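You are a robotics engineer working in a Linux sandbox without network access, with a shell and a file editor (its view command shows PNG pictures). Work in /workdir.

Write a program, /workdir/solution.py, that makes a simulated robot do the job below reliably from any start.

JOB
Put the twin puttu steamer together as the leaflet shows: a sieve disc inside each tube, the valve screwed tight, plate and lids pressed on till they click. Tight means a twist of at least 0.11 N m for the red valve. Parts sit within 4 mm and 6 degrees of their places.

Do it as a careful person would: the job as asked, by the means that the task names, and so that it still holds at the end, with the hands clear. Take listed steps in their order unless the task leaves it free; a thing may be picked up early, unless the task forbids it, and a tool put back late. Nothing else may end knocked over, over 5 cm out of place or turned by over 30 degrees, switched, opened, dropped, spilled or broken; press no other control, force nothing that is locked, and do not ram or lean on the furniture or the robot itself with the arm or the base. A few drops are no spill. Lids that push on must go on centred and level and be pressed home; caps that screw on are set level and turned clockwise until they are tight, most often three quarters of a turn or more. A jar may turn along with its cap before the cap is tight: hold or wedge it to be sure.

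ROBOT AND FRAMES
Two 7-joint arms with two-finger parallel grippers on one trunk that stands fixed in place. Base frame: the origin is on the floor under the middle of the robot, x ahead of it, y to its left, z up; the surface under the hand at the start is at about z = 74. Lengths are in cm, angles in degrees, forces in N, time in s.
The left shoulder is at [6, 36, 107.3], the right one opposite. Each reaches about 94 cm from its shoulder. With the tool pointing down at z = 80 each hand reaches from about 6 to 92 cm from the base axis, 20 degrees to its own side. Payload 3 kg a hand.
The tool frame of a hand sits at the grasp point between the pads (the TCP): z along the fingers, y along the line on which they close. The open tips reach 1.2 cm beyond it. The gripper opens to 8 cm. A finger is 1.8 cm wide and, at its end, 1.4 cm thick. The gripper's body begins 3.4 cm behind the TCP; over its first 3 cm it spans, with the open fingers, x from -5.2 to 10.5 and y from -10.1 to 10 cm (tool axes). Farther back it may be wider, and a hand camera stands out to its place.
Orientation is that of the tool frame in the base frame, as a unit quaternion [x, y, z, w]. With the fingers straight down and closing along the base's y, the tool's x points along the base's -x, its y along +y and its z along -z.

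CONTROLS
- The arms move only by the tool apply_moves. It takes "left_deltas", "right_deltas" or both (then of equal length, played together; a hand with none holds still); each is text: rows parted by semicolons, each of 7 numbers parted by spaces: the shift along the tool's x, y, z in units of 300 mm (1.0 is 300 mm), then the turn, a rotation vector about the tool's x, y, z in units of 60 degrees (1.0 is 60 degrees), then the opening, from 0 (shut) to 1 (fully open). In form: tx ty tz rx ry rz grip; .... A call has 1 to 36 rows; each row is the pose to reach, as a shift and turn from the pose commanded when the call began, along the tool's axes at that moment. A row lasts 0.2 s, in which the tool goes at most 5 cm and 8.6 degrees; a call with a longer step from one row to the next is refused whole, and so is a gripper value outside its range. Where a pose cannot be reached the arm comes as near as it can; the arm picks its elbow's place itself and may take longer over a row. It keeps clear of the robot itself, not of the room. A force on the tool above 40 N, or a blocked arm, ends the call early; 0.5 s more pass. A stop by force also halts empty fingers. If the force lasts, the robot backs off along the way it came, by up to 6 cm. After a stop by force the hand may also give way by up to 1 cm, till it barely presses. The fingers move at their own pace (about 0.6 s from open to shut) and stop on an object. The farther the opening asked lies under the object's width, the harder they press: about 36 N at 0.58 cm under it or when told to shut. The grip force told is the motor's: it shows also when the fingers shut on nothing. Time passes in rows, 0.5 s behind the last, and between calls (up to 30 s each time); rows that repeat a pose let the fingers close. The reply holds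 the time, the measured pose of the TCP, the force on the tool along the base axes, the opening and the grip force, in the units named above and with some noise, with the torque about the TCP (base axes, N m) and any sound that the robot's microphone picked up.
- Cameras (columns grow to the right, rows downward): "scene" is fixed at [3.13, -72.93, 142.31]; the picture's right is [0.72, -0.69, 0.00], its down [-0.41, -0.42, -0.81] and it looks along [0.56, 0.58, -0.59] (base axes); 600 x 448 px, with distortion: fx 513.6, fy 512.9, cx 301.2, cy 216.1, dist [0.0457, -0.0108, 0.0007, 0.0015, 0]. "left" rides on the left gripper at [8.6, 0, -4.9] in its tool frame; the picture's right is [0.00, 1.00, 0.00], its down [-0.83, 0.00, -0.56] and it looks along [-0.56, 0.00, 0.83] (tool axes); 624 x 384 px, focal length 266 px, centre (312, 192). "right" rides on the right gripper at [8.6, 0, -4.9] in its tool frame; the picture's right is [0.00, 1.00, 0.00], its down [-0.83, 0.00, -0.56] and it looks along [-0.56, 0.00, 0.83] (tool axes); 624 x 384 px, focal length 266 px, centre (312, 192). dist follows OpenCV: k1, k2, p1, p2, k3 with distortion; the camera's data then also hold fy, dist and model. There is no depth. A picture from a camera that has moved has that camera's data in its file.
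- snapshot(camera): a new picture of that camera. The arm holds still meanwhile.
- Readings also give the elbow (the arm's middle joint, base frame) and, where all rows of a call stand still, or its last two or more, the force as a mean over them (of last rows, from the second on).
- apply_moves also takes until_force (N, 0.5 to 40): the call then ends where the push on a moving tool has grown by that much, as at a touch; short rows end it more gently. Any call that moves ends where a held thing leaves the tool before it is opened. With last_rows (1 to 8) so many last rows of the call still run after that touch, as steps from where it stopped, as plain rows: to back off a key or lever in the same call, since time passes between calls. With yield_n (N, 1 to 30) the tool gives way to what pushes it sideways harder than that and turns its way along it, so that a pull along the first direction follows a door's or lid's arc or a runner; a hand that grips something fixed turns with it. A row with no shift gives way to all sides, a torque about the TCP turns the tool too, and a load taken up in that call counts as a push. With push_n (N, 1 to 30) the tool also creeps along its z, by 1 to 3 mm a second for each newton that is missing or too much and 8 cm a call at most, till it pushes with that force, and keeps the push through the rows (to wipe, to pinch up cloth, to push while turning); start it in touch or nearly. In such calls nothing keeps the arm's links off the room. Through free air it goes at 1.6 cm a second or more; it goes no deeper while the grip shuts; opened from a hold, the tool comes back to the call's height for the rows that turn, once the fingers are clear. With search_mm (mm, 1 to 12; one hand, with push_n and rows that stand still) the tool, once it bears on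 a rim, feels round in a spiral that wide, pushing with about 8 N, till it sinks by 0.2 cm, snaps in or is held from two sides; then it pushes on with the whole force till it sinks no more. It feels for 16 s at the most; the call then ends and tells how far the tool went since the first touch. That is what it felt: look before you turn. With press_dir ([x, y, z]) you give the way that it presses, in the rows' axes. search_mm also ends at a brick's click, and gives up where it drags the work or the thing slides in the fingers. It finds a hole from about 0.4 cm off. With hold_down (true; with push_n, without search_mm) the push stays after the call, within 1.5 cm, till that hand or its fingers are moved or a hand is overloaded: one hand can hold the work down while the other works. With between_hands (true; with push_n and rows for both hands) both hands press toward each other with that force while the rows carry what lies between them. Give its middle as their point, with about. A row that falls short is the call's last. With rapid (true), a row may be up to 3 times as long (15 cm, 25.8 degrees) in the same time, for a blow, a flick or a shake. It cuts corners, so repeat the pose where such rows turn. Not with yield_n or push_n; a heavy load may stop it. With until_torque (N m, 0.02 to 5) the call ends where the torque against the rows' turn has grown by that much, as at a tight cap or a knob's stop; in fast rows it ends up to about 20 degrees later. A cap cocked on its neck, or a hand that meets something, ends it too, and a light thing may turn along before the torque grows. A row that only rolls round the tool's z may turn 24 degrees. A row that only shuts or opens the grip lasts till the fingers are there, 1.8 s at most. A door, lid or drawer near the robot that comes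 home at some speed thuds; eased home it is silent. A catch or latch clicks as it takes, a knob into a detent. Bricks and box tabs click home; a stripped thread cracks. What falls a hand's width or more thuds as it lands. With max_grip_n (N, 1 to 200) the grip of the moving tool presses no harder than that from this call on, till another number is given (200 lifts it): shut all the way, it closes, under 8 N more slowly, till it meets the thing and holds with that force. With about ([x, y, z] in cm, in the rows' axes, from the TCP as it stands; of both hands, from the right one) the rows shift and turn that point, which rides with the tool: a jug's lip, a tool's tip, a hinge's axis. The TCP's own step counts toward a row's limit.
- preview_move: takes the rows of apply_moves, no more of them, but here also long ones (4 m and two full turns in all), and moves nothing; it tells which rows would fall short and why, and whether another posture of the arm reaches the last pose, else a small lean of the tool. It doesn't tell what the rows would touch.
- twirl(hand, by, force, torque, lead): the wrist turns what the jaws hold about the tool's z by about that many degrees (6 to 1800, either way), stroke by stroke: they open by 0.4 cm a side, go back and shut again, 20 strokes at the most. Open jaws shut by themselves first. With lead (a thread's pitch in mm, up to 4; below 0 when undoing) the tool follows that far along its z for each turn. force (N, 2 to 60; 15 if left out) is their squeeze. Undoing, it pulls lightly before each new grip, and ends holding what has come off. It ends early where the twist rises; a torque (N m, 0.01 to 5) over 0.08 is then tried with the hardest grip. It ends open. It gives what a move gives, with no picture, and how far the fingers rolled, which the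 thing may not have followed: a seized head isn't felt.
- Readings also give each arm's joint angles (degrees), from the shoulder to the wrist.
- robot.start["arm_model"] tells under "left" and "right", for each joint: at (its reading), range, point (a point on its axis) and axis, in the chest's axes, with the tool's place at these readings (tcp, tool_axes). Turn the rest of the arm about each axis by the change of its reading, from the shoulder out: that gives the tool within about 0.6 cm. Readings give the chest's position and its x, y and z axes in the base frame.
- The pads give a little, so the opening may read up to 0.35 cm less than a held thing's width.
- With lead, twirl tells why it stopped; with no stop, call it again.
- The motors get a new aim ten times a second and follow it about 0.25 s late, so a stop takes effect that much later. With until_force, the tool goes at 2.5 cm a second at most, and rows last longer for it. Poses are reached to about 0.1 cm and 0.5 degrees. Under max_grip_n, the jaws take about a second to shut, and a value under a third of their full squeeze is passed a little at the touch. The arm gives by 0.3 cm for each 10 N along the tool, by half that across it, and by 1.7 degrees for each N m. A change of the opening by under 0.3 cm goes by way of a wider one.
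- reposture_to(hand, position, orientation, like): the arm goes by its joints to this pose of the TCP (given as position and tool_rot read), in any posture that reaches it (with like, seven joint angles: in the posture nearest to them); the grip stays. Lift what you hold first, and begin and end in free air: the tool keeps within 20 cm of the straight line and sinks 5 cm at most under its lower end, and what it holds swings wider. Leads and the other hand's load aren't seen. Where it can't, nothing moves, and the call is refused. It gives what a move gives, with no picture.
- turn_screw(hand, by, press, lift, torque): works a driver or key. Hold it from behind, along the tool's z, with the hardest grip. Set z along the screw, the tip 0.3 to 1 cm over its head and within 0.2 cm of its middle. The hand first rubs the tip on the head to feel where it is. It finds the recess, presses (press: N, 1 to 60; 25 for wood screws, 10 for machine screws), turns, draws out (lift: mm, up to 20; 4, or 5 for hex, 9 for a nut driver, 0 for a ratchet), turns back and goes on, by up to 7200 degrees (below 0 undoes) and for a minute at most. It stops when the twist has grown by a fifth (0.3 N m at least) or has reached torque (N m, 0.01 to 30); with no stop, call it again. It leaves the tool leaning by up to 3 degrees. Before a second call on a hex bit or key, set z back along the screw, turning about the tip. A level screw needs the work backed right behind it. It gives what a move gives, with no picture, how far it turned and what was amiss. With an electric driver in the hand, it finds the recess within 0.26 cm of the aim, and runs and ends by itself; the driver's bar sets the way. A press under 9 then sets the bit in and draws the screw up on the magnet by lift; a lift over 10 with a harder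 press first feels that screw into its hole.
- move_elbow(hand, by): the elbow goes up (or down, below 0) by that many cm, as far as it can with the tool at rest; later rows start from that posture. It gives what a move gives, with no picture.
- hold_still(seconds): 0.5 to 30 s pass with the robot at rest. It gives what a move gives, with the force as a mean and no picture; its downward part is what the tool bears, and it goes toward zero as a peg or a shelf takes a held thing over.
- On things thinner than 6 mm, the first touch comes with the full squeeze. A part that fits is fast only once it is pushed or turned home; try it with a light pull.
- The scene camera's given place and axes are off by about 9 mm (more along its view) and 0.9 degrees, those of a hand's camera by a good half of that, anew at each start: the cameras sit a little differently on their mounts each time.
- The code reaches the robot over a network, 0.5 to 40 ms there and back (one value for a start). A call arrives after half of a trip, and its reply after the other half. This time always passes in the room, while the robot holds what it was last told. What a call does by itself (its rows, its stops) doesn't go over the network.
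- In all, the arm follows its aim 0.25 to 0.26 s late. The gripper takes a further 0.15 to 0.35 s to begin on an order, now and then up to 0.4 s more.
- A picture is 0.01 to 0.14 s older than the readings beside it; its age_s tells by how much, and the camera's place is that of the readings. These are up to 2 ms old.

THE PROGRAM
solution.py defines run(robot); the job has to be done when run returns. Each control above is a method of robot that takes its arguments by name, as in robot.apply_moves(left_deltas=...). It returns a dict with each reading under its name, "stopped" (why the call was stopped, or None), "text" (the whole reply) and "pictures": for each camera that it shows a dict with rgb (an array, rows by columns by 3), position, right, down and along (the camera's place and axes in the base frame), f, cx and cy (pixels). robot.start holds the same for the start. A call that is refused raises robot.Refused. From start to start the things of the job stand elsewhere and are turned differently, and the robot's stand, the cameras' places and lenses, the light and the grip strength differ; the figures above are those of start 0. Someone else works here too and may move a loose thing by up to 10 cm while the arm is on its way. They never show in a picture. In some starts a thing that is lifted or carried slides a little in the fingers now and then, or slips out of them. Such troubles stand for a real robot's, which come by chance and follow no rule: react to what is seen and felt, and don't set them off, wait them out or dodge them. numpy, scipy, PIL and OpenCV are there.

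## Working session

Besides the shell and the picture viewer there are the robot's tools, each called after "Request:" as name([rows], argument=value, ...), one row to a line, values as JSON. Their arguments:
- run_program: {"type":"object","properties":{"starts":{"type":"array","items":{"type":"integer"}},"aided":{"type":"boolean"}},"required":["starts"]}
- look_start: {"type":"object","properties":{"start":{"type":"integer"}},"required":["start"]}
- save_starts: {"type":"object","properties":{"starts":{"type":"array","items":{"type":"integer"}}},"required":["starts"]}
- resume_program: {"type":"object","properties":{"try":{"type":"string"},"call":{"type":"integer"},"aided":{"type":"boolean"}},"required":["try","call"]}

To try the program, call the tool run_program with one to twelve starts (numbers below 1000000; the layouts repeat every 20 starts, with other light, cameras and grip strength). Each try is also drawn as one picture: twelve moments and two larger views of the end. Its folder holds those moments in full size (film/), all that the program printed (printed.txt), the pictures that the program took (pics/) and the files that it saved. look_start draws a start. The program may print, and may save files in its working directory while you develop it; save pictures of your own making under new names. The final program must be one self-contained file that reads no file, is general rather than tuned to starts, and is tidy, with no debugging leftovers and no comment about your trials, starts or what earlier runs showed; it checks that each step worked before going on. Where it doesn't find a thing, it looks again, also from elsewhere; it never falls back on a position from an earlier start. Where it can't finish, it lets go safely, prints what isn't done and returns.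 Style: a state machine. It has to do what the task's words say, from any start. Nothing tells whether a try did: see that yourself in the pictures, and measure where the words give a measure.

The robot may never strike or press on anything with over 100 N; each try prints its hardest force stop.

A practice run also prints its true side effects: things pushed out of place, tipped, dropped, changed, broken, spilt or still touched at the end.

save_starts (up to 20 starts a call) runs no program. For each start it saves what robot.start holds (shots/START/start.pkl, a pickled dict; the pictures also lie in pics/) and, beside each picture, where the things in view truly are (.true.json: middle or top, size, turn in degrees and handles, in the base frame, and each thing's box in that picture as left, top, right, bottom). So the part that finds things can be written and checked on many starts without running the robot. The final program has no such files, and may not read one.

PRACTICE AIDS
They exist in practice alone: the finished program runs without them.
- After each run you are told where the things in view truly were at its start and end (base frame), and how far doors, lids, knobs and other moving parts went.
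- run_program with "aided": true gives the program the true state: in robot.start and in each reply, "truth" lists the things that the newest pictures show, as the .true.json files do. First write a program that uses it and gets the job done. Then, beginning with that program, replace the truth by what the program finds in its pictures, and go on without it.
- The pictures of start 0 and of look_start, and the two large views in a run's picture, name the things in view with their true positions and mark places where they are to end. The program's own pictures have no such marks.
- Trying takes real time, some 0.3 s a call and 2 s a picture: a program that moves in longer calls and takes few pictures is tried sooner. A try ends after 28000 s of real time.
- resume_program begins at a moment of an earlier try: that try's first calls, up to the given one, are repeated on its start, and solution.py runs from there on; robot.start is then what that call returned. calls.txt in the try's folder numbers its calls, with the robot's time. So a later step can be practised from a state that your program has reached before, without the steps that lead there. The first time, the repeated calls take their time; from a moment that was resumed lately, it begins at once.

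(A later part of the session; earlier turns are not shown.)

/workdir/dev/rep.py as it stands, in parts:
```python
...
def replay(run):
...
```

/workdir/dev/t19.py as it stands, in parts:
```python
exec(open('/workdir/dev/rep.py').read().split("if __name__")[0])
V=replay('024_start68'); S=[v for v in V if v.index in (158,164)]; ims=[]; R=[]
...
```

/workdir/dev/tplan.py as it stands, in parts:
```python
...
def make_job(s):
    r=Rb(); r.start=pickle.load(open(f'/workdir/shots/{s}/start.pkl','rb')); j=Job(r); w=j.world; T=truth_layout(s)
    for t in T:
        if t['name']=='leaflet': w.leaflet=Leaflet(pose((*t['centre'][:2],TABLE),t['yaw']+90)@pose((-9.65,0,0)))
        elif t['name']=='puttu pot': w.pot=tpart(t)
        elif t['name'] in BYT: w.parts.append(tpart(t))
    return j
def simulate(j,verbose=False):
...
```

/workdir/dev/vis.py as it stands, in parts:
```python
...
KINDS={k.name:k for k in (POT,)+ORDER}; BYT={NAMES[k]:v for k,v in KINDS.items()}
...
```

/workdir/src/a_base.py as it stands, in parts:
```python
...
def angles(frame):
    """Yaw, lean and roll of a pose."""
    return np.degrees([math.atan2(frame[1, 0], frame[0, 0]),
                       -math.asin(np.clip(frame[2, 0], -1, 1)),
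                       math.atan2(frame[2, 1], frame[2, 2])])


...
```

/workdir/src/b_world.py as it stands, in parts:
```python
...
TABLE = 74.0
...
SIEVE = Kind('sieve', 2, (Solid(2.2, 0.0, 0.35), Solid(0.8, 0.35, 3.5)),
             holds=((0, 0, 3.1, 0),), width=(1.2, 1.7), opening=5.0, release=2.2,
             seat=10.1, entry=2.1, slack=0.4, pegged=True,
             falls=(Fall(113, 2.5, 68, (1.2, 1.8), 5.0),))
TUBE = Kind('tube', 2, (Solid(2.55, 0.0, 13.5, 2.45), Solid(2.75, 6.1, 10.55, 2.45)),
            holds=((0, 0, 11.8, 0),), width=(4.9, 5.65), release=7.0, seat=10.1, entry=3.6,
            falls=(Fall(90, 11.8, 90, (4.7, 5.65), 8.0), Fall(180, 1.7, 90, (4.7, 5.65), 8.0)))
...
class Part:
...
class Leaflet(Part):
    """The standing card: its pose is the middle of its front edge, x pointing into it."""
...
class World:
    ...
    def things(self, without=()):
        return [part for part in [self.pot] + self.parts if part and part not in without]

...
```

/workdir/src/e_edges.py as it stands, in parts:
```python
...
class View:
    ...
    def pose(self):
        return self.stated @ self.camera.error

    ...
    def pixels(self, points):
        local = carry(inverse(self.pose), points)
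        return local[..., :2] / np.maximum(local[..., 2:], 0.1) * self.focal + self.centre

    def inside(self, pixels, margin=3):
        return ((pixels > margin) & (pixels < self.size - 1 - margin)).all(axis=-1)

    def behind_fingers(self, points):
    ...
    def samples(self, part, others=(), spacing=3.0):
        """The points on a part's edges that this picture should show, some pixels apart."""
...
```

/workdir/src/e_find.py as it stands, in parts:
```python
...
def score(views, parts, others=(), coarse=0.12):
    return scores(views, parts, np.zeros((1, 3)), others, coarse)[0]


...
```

View /workdir/view/m.png

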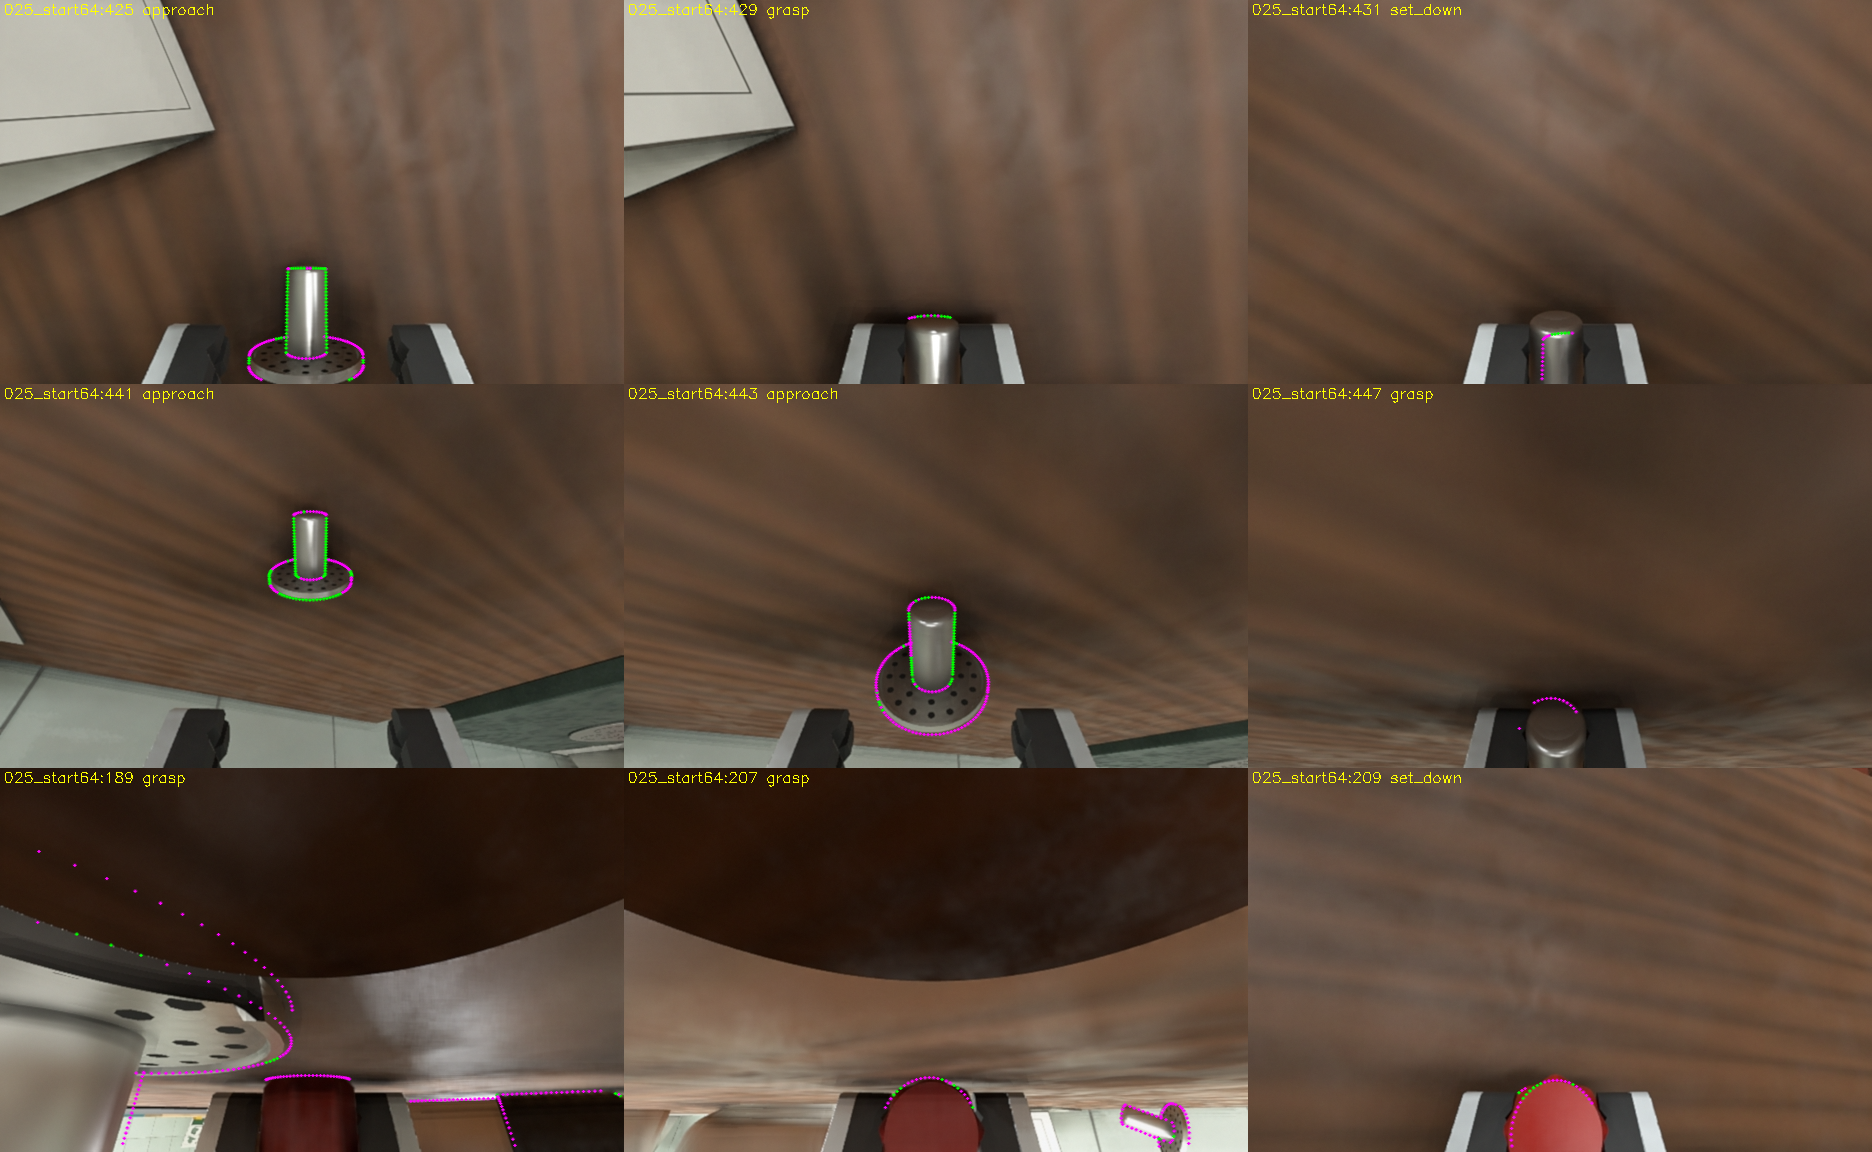

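```bash
cd /workdir; sed -n 208,232p runs/025_start67/out.txt | cut -c1-170; echo; sed -n 190,330p runs/025_start73/out.txt | grep -v "True$" | cut -c1-170 | head -70; python3 - <<'E'
import pickle,numpy as np
for run in ('025_start67','025_start73'):
    L=pickle.load(open(f'runs/{run}/log.pkl','rb')); T={}
    print(run)
    for e in L[-60:]:
        for t in e['r'].get('truth') or []: T[(t['name'],tuple(np.round(np.array(t['centre'])/2)))]=t
    for t in T.values(): print('  ',t['name'],t['centre'],t.get('tilt'))
E
```

```text
[357 883s]    seat tube True off [ 0.04  0.1  -0.12] [0.3, 0.5, 0.5]
[360 886s]    locate ['tube'] 1 score 0.72 [-0.05  0.04  0.03] turn 0.4 
[360 886s]    home tube True [-0.05  0.04  0.03] tilt 0.4
[360 886s]    locate ['tube'] 1 score 0.72 [0.04 0.06 0.  ] turn 0.0 
[360 886s] choose: found no way to do the next step
[373 937s]    locate ['pot', 'plate'] 7 score 0.63 [-0.05 -0.08  0.  ] turn 0.4 
[373 937s]     lid 0.91 [ 47.1 -37.8  75.5] tilt 0  False
[389 970s]    locate ['pot', 'plate'] 7 score 0.64 [-0. -0.  0.] turn 0.1 
[389 970s]     lid 0.91 [ 47.1 -37.8  75.5] tilt 0  False
[394 1003s]     tube 0.75 [ 63.2 -13.7  76.7] tilt 90  False
[394 1003s]     tube 0.67 [ 63.2 -13.7  76.7] tilt 90 perched True
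[394 1003s]     tube 0.63 [ 63.4 -10.6  76.7] tilt 90  False
[394 1003s]     tube 0.56 [ 63.4 -10.6  76.6] tilt 88 perched False
[394 1003s]     tube 0.44 [50.2  3.5 90.8] tilt 180  True
[394 1003s]     tube 0.43 [63.4 -6.3 76.7] tilt 90  False
[394 1003s]     lid 0.72 [66.8 -5.2 75.9] tilt 131  False
[394 1003s]     lid 0.64 [66.9 -5.2 75.8] tilt 133 perched True
[394 1003s]     lid 0.64 [66.9 -5.2 75.8] tilt 132 perched True
[394 1003s]     lid 0.46 [66.4 -4.  75.5] tilt 180  True
[394 1003s]     lid 0.38 [63.5 -9.6 75.2] tilt 176 perched False
[399 1045s]     lid 0.89 [ 47.2 -37.7  75.5] tilt 0  False
[403 1056s]     tube 0.78 [ 63.1 -13.7  76.8] tilt 90  False
[407 1069s]     lid 0.71 [66.8 -5.2 75.9] tilt 131  False
[407 1069s] choose: found no way to do the next step
[420 1121s]    locate ['pot', 'plate'] 7 score 0.64 [0.02 0.   0.  ] turn 0.1 

[318 862s]    locate ['sieve'] 1 score 0.72 [ 0.08  0.01 -0.  ] turn 0.0 
[319 866s] stopped stopped in row 15 (left hand): the held thing left the tool; the commanded pose is now the measured one
[319 866s] bring: the sieve slipped out of the fingers
[332 888s]    locate ['pot', 'gasket'] 5 score 0.71 [ 0.04 -0.    0.  ] turn 0.0 
[332 888s]     lid 0.90 [ 42.8 -24.5  75.5] tilt 0  False
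[332 888s]     tube 0.72 [ 63.2 -57.4  80.7] tilt 0  False
[348 922s]    locate ['pot', 'gasket'] 5 score 0.71 [-0.01 -0.    0.  ] turn 0.0 
[348 922s]     lid 0.93 [ 42.8 -24.5  75.5] tilt 0  False
[348 922s]     tube 0.71 [ 63.2 -57.4  80.8] tilt 0  False
[353 956s]     tube 0.73 [29.4  9.1 76.8] tilt 90  False
[353 956s]     tube 0.49 [30.6  6.1 76.7] tilt 90  False
[353 956s]     tube 0.41 [30.6  6.1 76.7] tilt 90 perched False
[353 956s]     tube 0.37 [26.7 16.  76.7] tilt 90  False
[353 956s]     lid 0.73 [ 55.9 -16.1  75.9] tilt 131  False
[353 956s]     sieve 0.56 [77.7 13.9 75.5] tilt 113  False
[357 995s]     lid 0.91 [ 42.8 -24.5  75.5] tilt 0  False
[361 1007s]     tube 0.64 [ 63.2 -57.3  80.7] tilt 0  False
[366 1022s]     tube 0.65 [29.4  9.  76.8] tilt 90  False
[372 1041s]     lid 0.83 [ 55.9 -16.1  75.9] tilt 131  False
[377 1058s] choose: no sieve is to be seen
[390 1083s]    locate ['pot', 'gasket'] 5 score 0.71 [0.02 0.01 0.  ] turn 0.1 
[390 1083s]     lid 0.90 [ 42.8 -24.5  75.5] tilt 0  False
[390 1083s]     tube 0.75 [ 63.2 -57.4  80.8] tilt 0  False
[406 1119s]    locate ['pot', 'gasket'] 5 score 0.69 [-0.02 -0.01  0.  ] turn 0.1 
[406 1119s]     lid 0.93 [ 42.8 -24.5  75.5] tilt 0  False
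[406 1119s]     tube 0.73 [ 63.2 -57.4  80.7] tilt 0  False
[411 1150s]     tube 0.72 [29.4  9.1 76.8] tilt 90  False
[411 1150s]     tube 0.49 [30.6  6.1 76.7] tilt 90  False
[411 1150s]     tube 0.41 [30.6  6.1 76.7] tilt 90 perched False
[411 1150s]     lid 0.71 [ 55.9 -16.1  75.9] tilt 131  False
[411 1150s]     sieve 0.54 [77.7 13.9 75.5] tilt 113  False
[415 1188s]     lid 0.91 [ 42.8 -24.5  75.5] tilt 0  False
[419 1200s]     tube 0.64 [ 63.2 -57.4  80.7] tilt 0  False
[424 1215s]     tube 0.65 [29.4  9.  76.8] tilt 90  False
[429 1232s]     lid 0.83 [ 55.9 -16.1  75.9] tilt 131  False
[434 1249s] choose: no sieve is to be seen
[447 1272s]    locate ['pot', 'gasket'] 5 score 0.71 [0.   0.02 0.  ] turn 0.1 
[447 1272s]     lid 0.90 [ 42.8 -24.5  75.5] tilt 0  False
[447 1272s]     tube 0.74 [ 63.2 -57.4  80.7] tilt 0  False
[463 1303s]    locate ['pot', 'gasket'] 5 score 0.71 [-0.01 -0.01  0.  ] turn 0.0 
[463 1303s]     lid 0.93 [ 42.8 -24.5  75.5] tilt 0  False
[463 1303s]     tube 0.73 [ 63.2 -57.4  80.7] tilt 0  False
[468 1330s]     tube 0.73 [29.5  9.1 76.7] tilt 90  False
[468 1330s]     tube 0.50 [30.6  6.1 76.7] tilt 90  False
[468 1330s]     tube 0.42 [30.6  6.1 76.7] tilt 90 perched False
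[468 1330s]     lid 0.72 [ 55.9 -16.1  75.9] tilt 131  False
[468 1330s]     sieve 0.55 [77.7 13.9 75.5] tilt 113  False
[472 1369s]     lid 0.90 [ 42.8 -24.5  75.5] tilt 0  False
[476 1380s]     tube 0.64 [ 63.2 -57.4  80.7] tilt 0  False
[481 1396s]     tube 0.60 [29.3  9.  76.8] tilt 90  False
[486 1412s]     lid 0.84 [ 55.9 -16.1  75.9] tilt 131  False
[491 1428s]     sieve 0.56 [77.6 14.  75.5] tilt 113  False
[491 1428s] choose: found no way to do the next step
[505 1484s]    locate ['pot', 'gasket'] 5 score 0.70 [0.01 0.   0.  ] turn 0.1 
[505 1484s]     lid 0.90 [ 42.8 -24.5  75.5] tilt 0  False
[505 1484s]     tube 0.74 [ 63.2 -57.4  80.8] tilt 0  False
[521 1516s]    locate ['pot', 'gasket'] 5 score 0.70 [-0.01 -0.02  0.  ] turn 0.1 
[521 1516s]     lid 0.93 [ 42.8 -24.5  75.5] tilt 0  False
[521 1516s]     tube 0.74 [ 63.2 -57.4  80.8] tilt 0  False
[526 1544s]     tube 0.74 [29.5  9.1 76.8] tilt 90  False
[526 1544s]     tube 0.50 [30.6  6.1 76.7] tilt 90  False
[526 1544s]     tube 0.42 [30.6  6.1 76.7] tilt 90 perched False
[526 1544s]     tube 0.38 [26.8 16.  76.7] tilt 90  False
[526 1544s]     lid 0.73 [ 55.9 -16.1  75.9] tilt 131  False
[526 1544s]     sieve 0.55 [77.7 13.9 75.5] tilt 113  False
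[530 1582s]     lid 0.91 [ 42.8 -24.5  75.5] tilt 0  False
[534 1594s]     tube 0.62 [ 63.2 -57.4  80.7] tilt 0  False
[539 1609s]     tube 0.60 [29.4  9.  76.7] tilt 88 perched False
[544 1625s]     lid 0.84 [ 55.9 -16.1  75.9] tilt 131  False
[550 1647s]     sieve 0.56 [77.6 14.  75.5] tilt 113  False
025_start67
   puttu pot [53.7, 2.0, 78.7] 0
   orange gasket [53.8, 2.0, 83.0] 0
   sieve disc [50.2, 3.4, 85.9] 0
   puttu tube [63.2, -13.7, 76.7] 90
   sieve disc [57.3, 0.6, 85.9] 0
   puttu tube [50.2, 3.4, 90.9] 0
   socket plate [53.7, 2.0, 84.4] 0
   red valve [51.7, -3.4, 85.5] 0
   tube lid [47.1, -37.7, 75.5] 0
   tube lid [66.9, -5.3, 75.8] 131
   leaflet [90.0, 0.8, 87.3] 0
025_start73
   puttu pot [64.7, -2.3, 78.7] 0
   orange gasket [64.7, -2.3, 83.0] 0
   sieve disc [64.3, -6.1, 85.9] 0
   puttu tube [29.5, 9.0, 76.8] 90
   sieve disc [77.7, 13.9, 75.4] 112
   puttu tube [63.2, -57.4, 80.7] 0
   socket plate [64.7, -2.3, 84.4] 0
   red valve [59.0, -1.6, 85.5] 0
   tube lid [55.9, -16.1, 75.8] 131
   leaflet [88.4, 0.1, 87.3] 0
   tube lid [42.8, -24.5, 75.5] 0
```

```bash
cd /workdir; cat dev/t20.py; cat dev/vis.py | head -40
```

```text
exec(open('/workdir/dev/vis.py').read()); exec(open('/workdir/dev/tplan.py').read().split("if __name__")[0])
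rng=np.random.default_rng(int(sys.argv[1]))
for n in range(int(sys.argv[2])):
  for kind in (TUBE,LID,SIEVE,VALVE):
    for fall in kind.falls:
        s=int(rng.integers(20)); j=make_job(s); w=j.world
        for k in ORDER[:ORDER.index(kind)]:
            for slot,p in enumerate(w.loose(k)): p.pose=w.seat(k,slot); p.slot=slot
        j.tight=kind is not VALVE
        p=w.loose(kind)[0]
        if kind.count==2: q=w.loose(kind)[1]; q.pose=w.seat(kind,1); q.slot=1
        for _ in range(50):
            at=p.middle+(*rng.uniform(-8,8,2),0); at[2]=TABLE
            if w.obstacles([p]).distance(at[None])[0]>max(kind.radius,kind.height/2)+1: break
        yaw=rng.uniform(0,360); p.pose=resting(kind,fall.lean,yaw,at); t0=time.time()
        o=simulate(j); n0=[i for i,x in enumerate(o) if x.startswith(kind.name[0]+':') or 'FAIL' in x]
        print(s,kind.name,fall.lean,np.round(at[:2]),'yaw %.0f'%yaw,'%.0fs'%(time.time()-t0),' | '.join(o[:n0[0]+1] if n0 else o),flush=True)
exec(''.join(open('/workdir/src/'+f).read() for f in ['a_base.py','b_world.py','c_motion.py','d_plan.py','e_edges.py','e_find.py']))
exec(open('/workdir/dev/data.py').read())
import time,sys,os
np.set_printoptions(suppress=True,linewidth=200)
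KINDS={k.name:k for k in (POT,)+ORDER}; BYT={NAMES[k]:v for k,v in KINDS.items()}
def cameras_of(start):
    d=pickle.load(open(f'/workdir/shots/{start%20}/start.pkl','rb')); out={}
    for a in('left','right'):
        t=pose(d[a+'_position']); t[:3,:3]=Rotation.from_quat(d[a+'_tool_rot']).as_matrix(); out[a]=Camera(d['pictures'][a],t)
    return out
def tpart(t):
    return Part(BYT[t['name']],pose((*t['centre'][:2],t['foot_top_z'][0]),t['yaw']))
def draw(view,parts,others=(),scale=3,crop=None,label=''):
    im=cv2.resize(view.rgb.astype(np.uint8),None,fx=scale,fy=scale,interpolation=cv2.INTER_CUBIC)
    for p in parts:
        P,N,O,W=matches(view,p,[o for o in list(parts)+list(others) if o is not p],1.5); uv=view.pixels(P)
        for q,w,o in zip(uv,W,O): cv2.circle(im,tuple(np.round(((q+.5)*scale-.5)*16).astype(int)),16,(0,255,0) if w>.4 and abs(o)<1 else (255,0,255),-1,cv2.LINE_AA,4)
    if crop is not None:
        c=np.clip(view.pixels(np.array(crop[0])),np.array(crop[1:])/2,view.size-np.array(crop[1:])/2); x,y=((c-np.array(crop[1:])/2)*scale).astype(int); im=im[y:y+int(crop[2]*scale),x:x+int(crop[1]*scale)].copy()
    cv2.putText(im,label,(3,14),0,.5,(255,255,0),1); return im
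def sheet(ims,cols,name='m'):
    H=max(i.shape[0] for i in ims);W=max(i.shape[1] for i in ims); o=np.zeros((H*((len(ims)+cols-1)//cols),W*cols,3),np.uint8)
    for k,i in enumerate(ims): o[H*(k//cols):H*(k//cols)+i.shape[0],W*(k%cols):W*(k%cols)+i.shape[1]]=i
    Image.fromarray(o).save(f'/workdir/view/{name}.png')
```

```bash
cd /workdir; cat dev/tplan.py; cat > dev/t22.py <<'E'
exec(open('/workdir/dev/vis.py').read()); exec(open('/workdir/dev/tplan.py').read().split("if __name__")[0])
def job_at(run,i):
    L=pickle.load(open(f'/workdir/runs/{run}/log.pkl','rb')); e=[e for e in L[:i] if e['name']=='snapshot'][-1]
    j=make_job(int(run.split('start')[1])%20); w=j.world; w.parts=[]
    for n,p,slot in e['world']:
        q=Part(KINDS[n],p.copy()); q.slot=slot
        if n=='pot': w.pot=q
        else: w.parts.append(q)
    w.leaflet=Leaflet(e['leaflet']); j.tight=True; j.link.clicks=9
    return j
if __name__=='__main__':
  for a in sys.argv[1:]:
    run,i=a.split(':'); j=job_at(run,int(i)); w=j.world
    print('leaflet',np.round(w.leaflet.pose[:3,3]),angles(w.leaflet.pose))
    for p in w.things(): print(p.kind.name,np.round(p.middle,1),np.round(p.pose[:3,2],2),p.slot)
    t0=time.time(); print(simulate(j),time.time()-t0)
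E
python3 dev/t22.py 025_start67:408 025_start73:551
```

```text
import sys,pickle,glob,json,time
exec(open('/workdir/dev/vis.py').read()); exec(open('/workdir/src/f_job.py').read())
class Rb: pass
def truth_layout(s):
    T=[]
    for f in sorted(glob.glob(f'/workdir/shots/{s}/pics/*.true.json'))[::-1]:
        for t in json.load(open(f))['things']:
            if not any(u['name']==t['name'] and np.linalg.norm(np.subtract(u['centre'],t['centre']))<2 for u in T): T.append(t)
    for f in glob.glob(f'/workdir/runs/01[468]_start*/log.pkl'):
        if int(f.split('start')[1].split('/')[0])%20!=s: continue
        for l in pickle.load(open(f,'rb'))[:16]:
            for t in l.get('truth') or l.get('r',{}).get('truth') or []:
                if not any(u['name']==t['name'] and np.linalg.norm(np.subtract(u['centre'],t['centre']))<2 for u in T): T.append(t)
    return T
def make_job(s):
    r=Rb(); r.start=pickle.load(open(f'/workdir/shots/{s}/start.pkl','rb')); j=Job(r); w=j.world; T=truth_layout(s)
    for t in T:
        if t['name']=='leaflet': w.leaflet=Leaflet(pose((*t['centre'][:2],TABLE),t['yaw']+90)@pose((-9.65,0,0)))
        elif t['name']=='puttu pot': w.pot=tpart(t)
        elif t['name'] in BYT: w.parts.append(tpart(t))
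    return j
def simulate(j,verbose=False):
    o=[]; w=j.world
    for k in range(24):
        t1=time.time()
        j.link.clicks=sum(bool(p.kind.presses) for p in w.steamer())
        try: st=j.choose().__name__
        except Mishap as m: o.append('FAIL %s'%m); break
        p=j.plan
        if st=='inspect': break
        if st=='wedge_pot':
            p=j.tightening; f=w.pot.pose@p.wedge; j.tight=True; o.append('H:%s lean%.0f c%.1f'%(p.holder.name[0],angles(f@DOWN)[1],p.cost)); continue
        p.part.pose=p.pick; a=j.pick_pose(); b=j.target()@p.grasp
        o.append('%s%s:%s %.0f c%.1f%s'%('ASIDE ' if p.slot is None else '',p.part.kind.name[0],p.arm.name[0],angles(a@DOWN)[1],p.cost,' (%.0fs)'%(time.time()-t1) if time.time()-t1>4 else ''))
        if verbose: print(o[-1],np.round(p.part.middle,1),np.round(angles(a@DOWN)),np.round(b[:3,3],1),np.round(angles(b@DOWN)),'tilt',round(tilt(j.target())))
        p.part.pose=j.target(); p.part.slot=p.slot; p.part.perched=False
        if p.slot is None and p.part.kind is LID and 10<tilt(p.part.pose)<60: p.part.pose=resting(LID,0,0,(*p.part.middle[:2],TABLE))
    return o
if __name__=='__main__':
  for s in map(int,sys.argv[1:]):
    j=make_job(s); t0=time.time(); n=len(j.world.parts); o=simulate(j)
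    print(s,n,bool(j.world.leaflet),'%.1fs'%(time.time()-t0),' | '.join(o),flush=True)
leaflet [81.  0. 74.] [ 3.06920455 -0.          0.        ]
pot [53.7  2.1 78.7] [0. 0. 1.] None
plate [53.7  2.  84.4] [0. 0. 1.] 1
gasket [53.7  2.1 83. ] [0. 0. 1.] 0
sieve [50.1  3.3 85.8] [0. 0. 1.] 1
tube [50.2  3.4 90.8] [0. 0. 1.] 1
valve [51.8 -3.6 85.5] [0. 0. 1.] 0
sieve [57.3  0.6 85.8] [0. 0. 1.] 0
lid [66.8 -5.2 75.9] [ 0.3  -0.69 -0.66] None
lid [ 47.2 -37.7  75.5] [-0.  0.  1.] None
tube [ 63.1 -13.7  76.8] [0.05 1.   0.  ] None
['FAIL found no way to do the next step'] 78.53897881507874
leaflet [79.  0. 74.] [-1.31258912 -0.         -0.        ]
pot [64.6 -2.2 78.8] [-0.  0.  1.] None
gasket [64.7 -2.3 83. ] [-0.  0.  1.] 0
plate [64.7 -2.3 84.4] [-0.  0.  1.] 1
sieve [64.3 -6.1 85.8] [-0.  0.  1.] 0
valve [58.9 -1.6 85.5] [-0.  0.  1.] 0
sieve [77.7 13.9 75.5] [ 0.24 -0.89 -0.39] None
lid [ 42.8 -24.5  75.5] [-0.  0.  1.] None
tube [ 63.2 -57.4  80.7] [ 0. -0.  1.] None
tube [29.4  9.  76.7] [ 0.35 -0.94  0.03] None
lid [ 55.9 -16.1  75.9] [ 0.2   0.73 -0.66] None
['FAIL found no way to do the next step'] 65.46370840072632
```

```bash
cd /workdir; cat > dev/t23.py <<'E'
exec(open('/workdir/dev/rep.py').read().split("if __name__")[0])
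def share(views,part):
    out=[]
    for v in views:
        s=v.samples(part); out.append((v.inside(v.pixels(s.points))&~v.behind_fingers(s.points)).mean())
    return max(out)
V=replay('025_start71'); A=[v for v in V if 297<v.index<=308]; print([v.index for v in A])
V2=replay('025_start67'); B=[v for v in V2 if 360<v.index<=389]; print(len(B))
for name,views in (('first',A),('both',B)):
    print(name)
    for x in (24,27,30,33,36,40,50,60,70,80,88,94):
        print(x,' '.join('%3d'%(100*share(views,Part(TUBE,pose((x,y,TABLE))))) for y in range(-66,67,6)))
E
python3 dev/t23.py
cat > dev/t24.py <<'E'
exec(open('/workdir/dev/rep.py').read().split("if __name__")[0])
V=replay('025_start73')
for hi in (377,434,491,550):
    vs=[v for v in V if v.index<=hi][-2:]; v=vs[-1]; p=[q for q in v.world if q.kind is SIEVE and q.slot is None]
    print(hi,[x.index for x in vs],[np.round(q.middle,1) for q in p],[round(score([x],p),2) for x in vs])
E
python3 dev/t24.py; python3 dev/rep.py 025_start73:375 025_start73:377 025_start73:489 025_start73:491
```

```text
[298, 300, 302, 304, 306, 308]
14
first
24   0   0   0   0   0   0   0   0   0   0   0   0   0   0   0   0   0   0   0   0   0   0   0
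27  16  16  14  12  12  12  12  14  15  12  14   9  19  19  20  20  19  16  18  22  26  27  28
30  54  54  56  61  72  68  57  55  53  51  42  18  49  56  58  60  65  75  75  74  66  63  62
33  89  88  90  88  85  85  89  90  88  87  75  28  78  93  92  94  92  92  92  95  97 100 100
36 100 100 100 100 100 100 100 100 100 100  82  42  83 100 100 100 100 100 100 100 100 100 100
40 100 100 100 100 100 100 100 100 100 100  88  63  88 100 100 100 100 100 100 100 100 100 100
50 100 100 100 100 100 100 100 100 100 100 100 100 100 100 100 100 100 100 100 100 100 100 100
60 100 100 100 100 100 100 100 100 100 100 100 100 100 100 100 100 100 100 100 100 100 100 100
70 100 100 100 100 100 100 100 100 100 100 100 100 100 100 100 100 100 100 100 100 100 100 100
80 100 100 100 100 100 100 100 100 100 100 100 100 100 100 100 100 100 100 100 100 100 100 100
88 100 100  56 100 100 100 100 100 100 100 100 100 100 100 100 100 100 100 100  89  80 100 100
94  60  34  46 100 100 100 100  81  71  71  88 100  82  77  76  92 100 100 100 100  19  53  75
both
24 100  85  44   5  13  56  87 100 100 100 100 100 100 100 100 100  81  39   0   0  17  55  90
27 100 100  79  40  49  85 100 100 100 100 100 100 100 100 100 100 100  76  34  14  54  88 100
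30 100 100 100  80  82 100 100 100 100 100 100 100 100 100 100 100 100  95  74  65  86 100 100
33 100 100 100 100 100 100 100 100 100 100 100 100 100 100 100 100 100 100  92  91 100 100 100
36 100 100 100 100 100 100 100 100 100 100 100 100 100 100 100 100 100 100 100 100 100 100 100
40 100 100 100 100 100 100 100 100 100 100 100 100 100 100 100 100 100 100 100 100 100 100 100
50 100 100 100 100 100 100 100 100 100 100 100 100 100 100 100 100 100 100 100 100 100 100 100
60 100 100 100 100 100 100 100 100 100 100 100 100 100 100 100 100 100 100 100 100 100 100 100
70 100 100 100 100 100 100 100 100 100 100 100 100 100 100 100 100 100 100 100 100 100 100 100
80 100 100 100 100 100 100 100 100 100 100 100 100 100 100 100 100 100 100 100 100 100 100 100
88 100 100 100 100 100 100 100 100 100 100 100 100 100 100 100 100 100 100 100 100 100 100  90
94  76 100 100 100 100 100 100 100 100 100 100 100 100 100 100 100 100 100 100 100 100 100  73
377 [375, 377] [array([77.7, 13.9, 75.5])] [np.float64(0.53), np.float64(0.43)]
434 [432, 434] [array([77.7, 13.9, 75.5])] [np.float64(0.48), np.float64(0.41)]
491 [489, 491] [array([77.7, 13.9, 75.5])] [np.float64(0.53), np.float64(0.52)]
550 [548, 550] [array([77.7, 13.9, 75.5])] [np.float64(0.52), np.float64(0.52)]
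```

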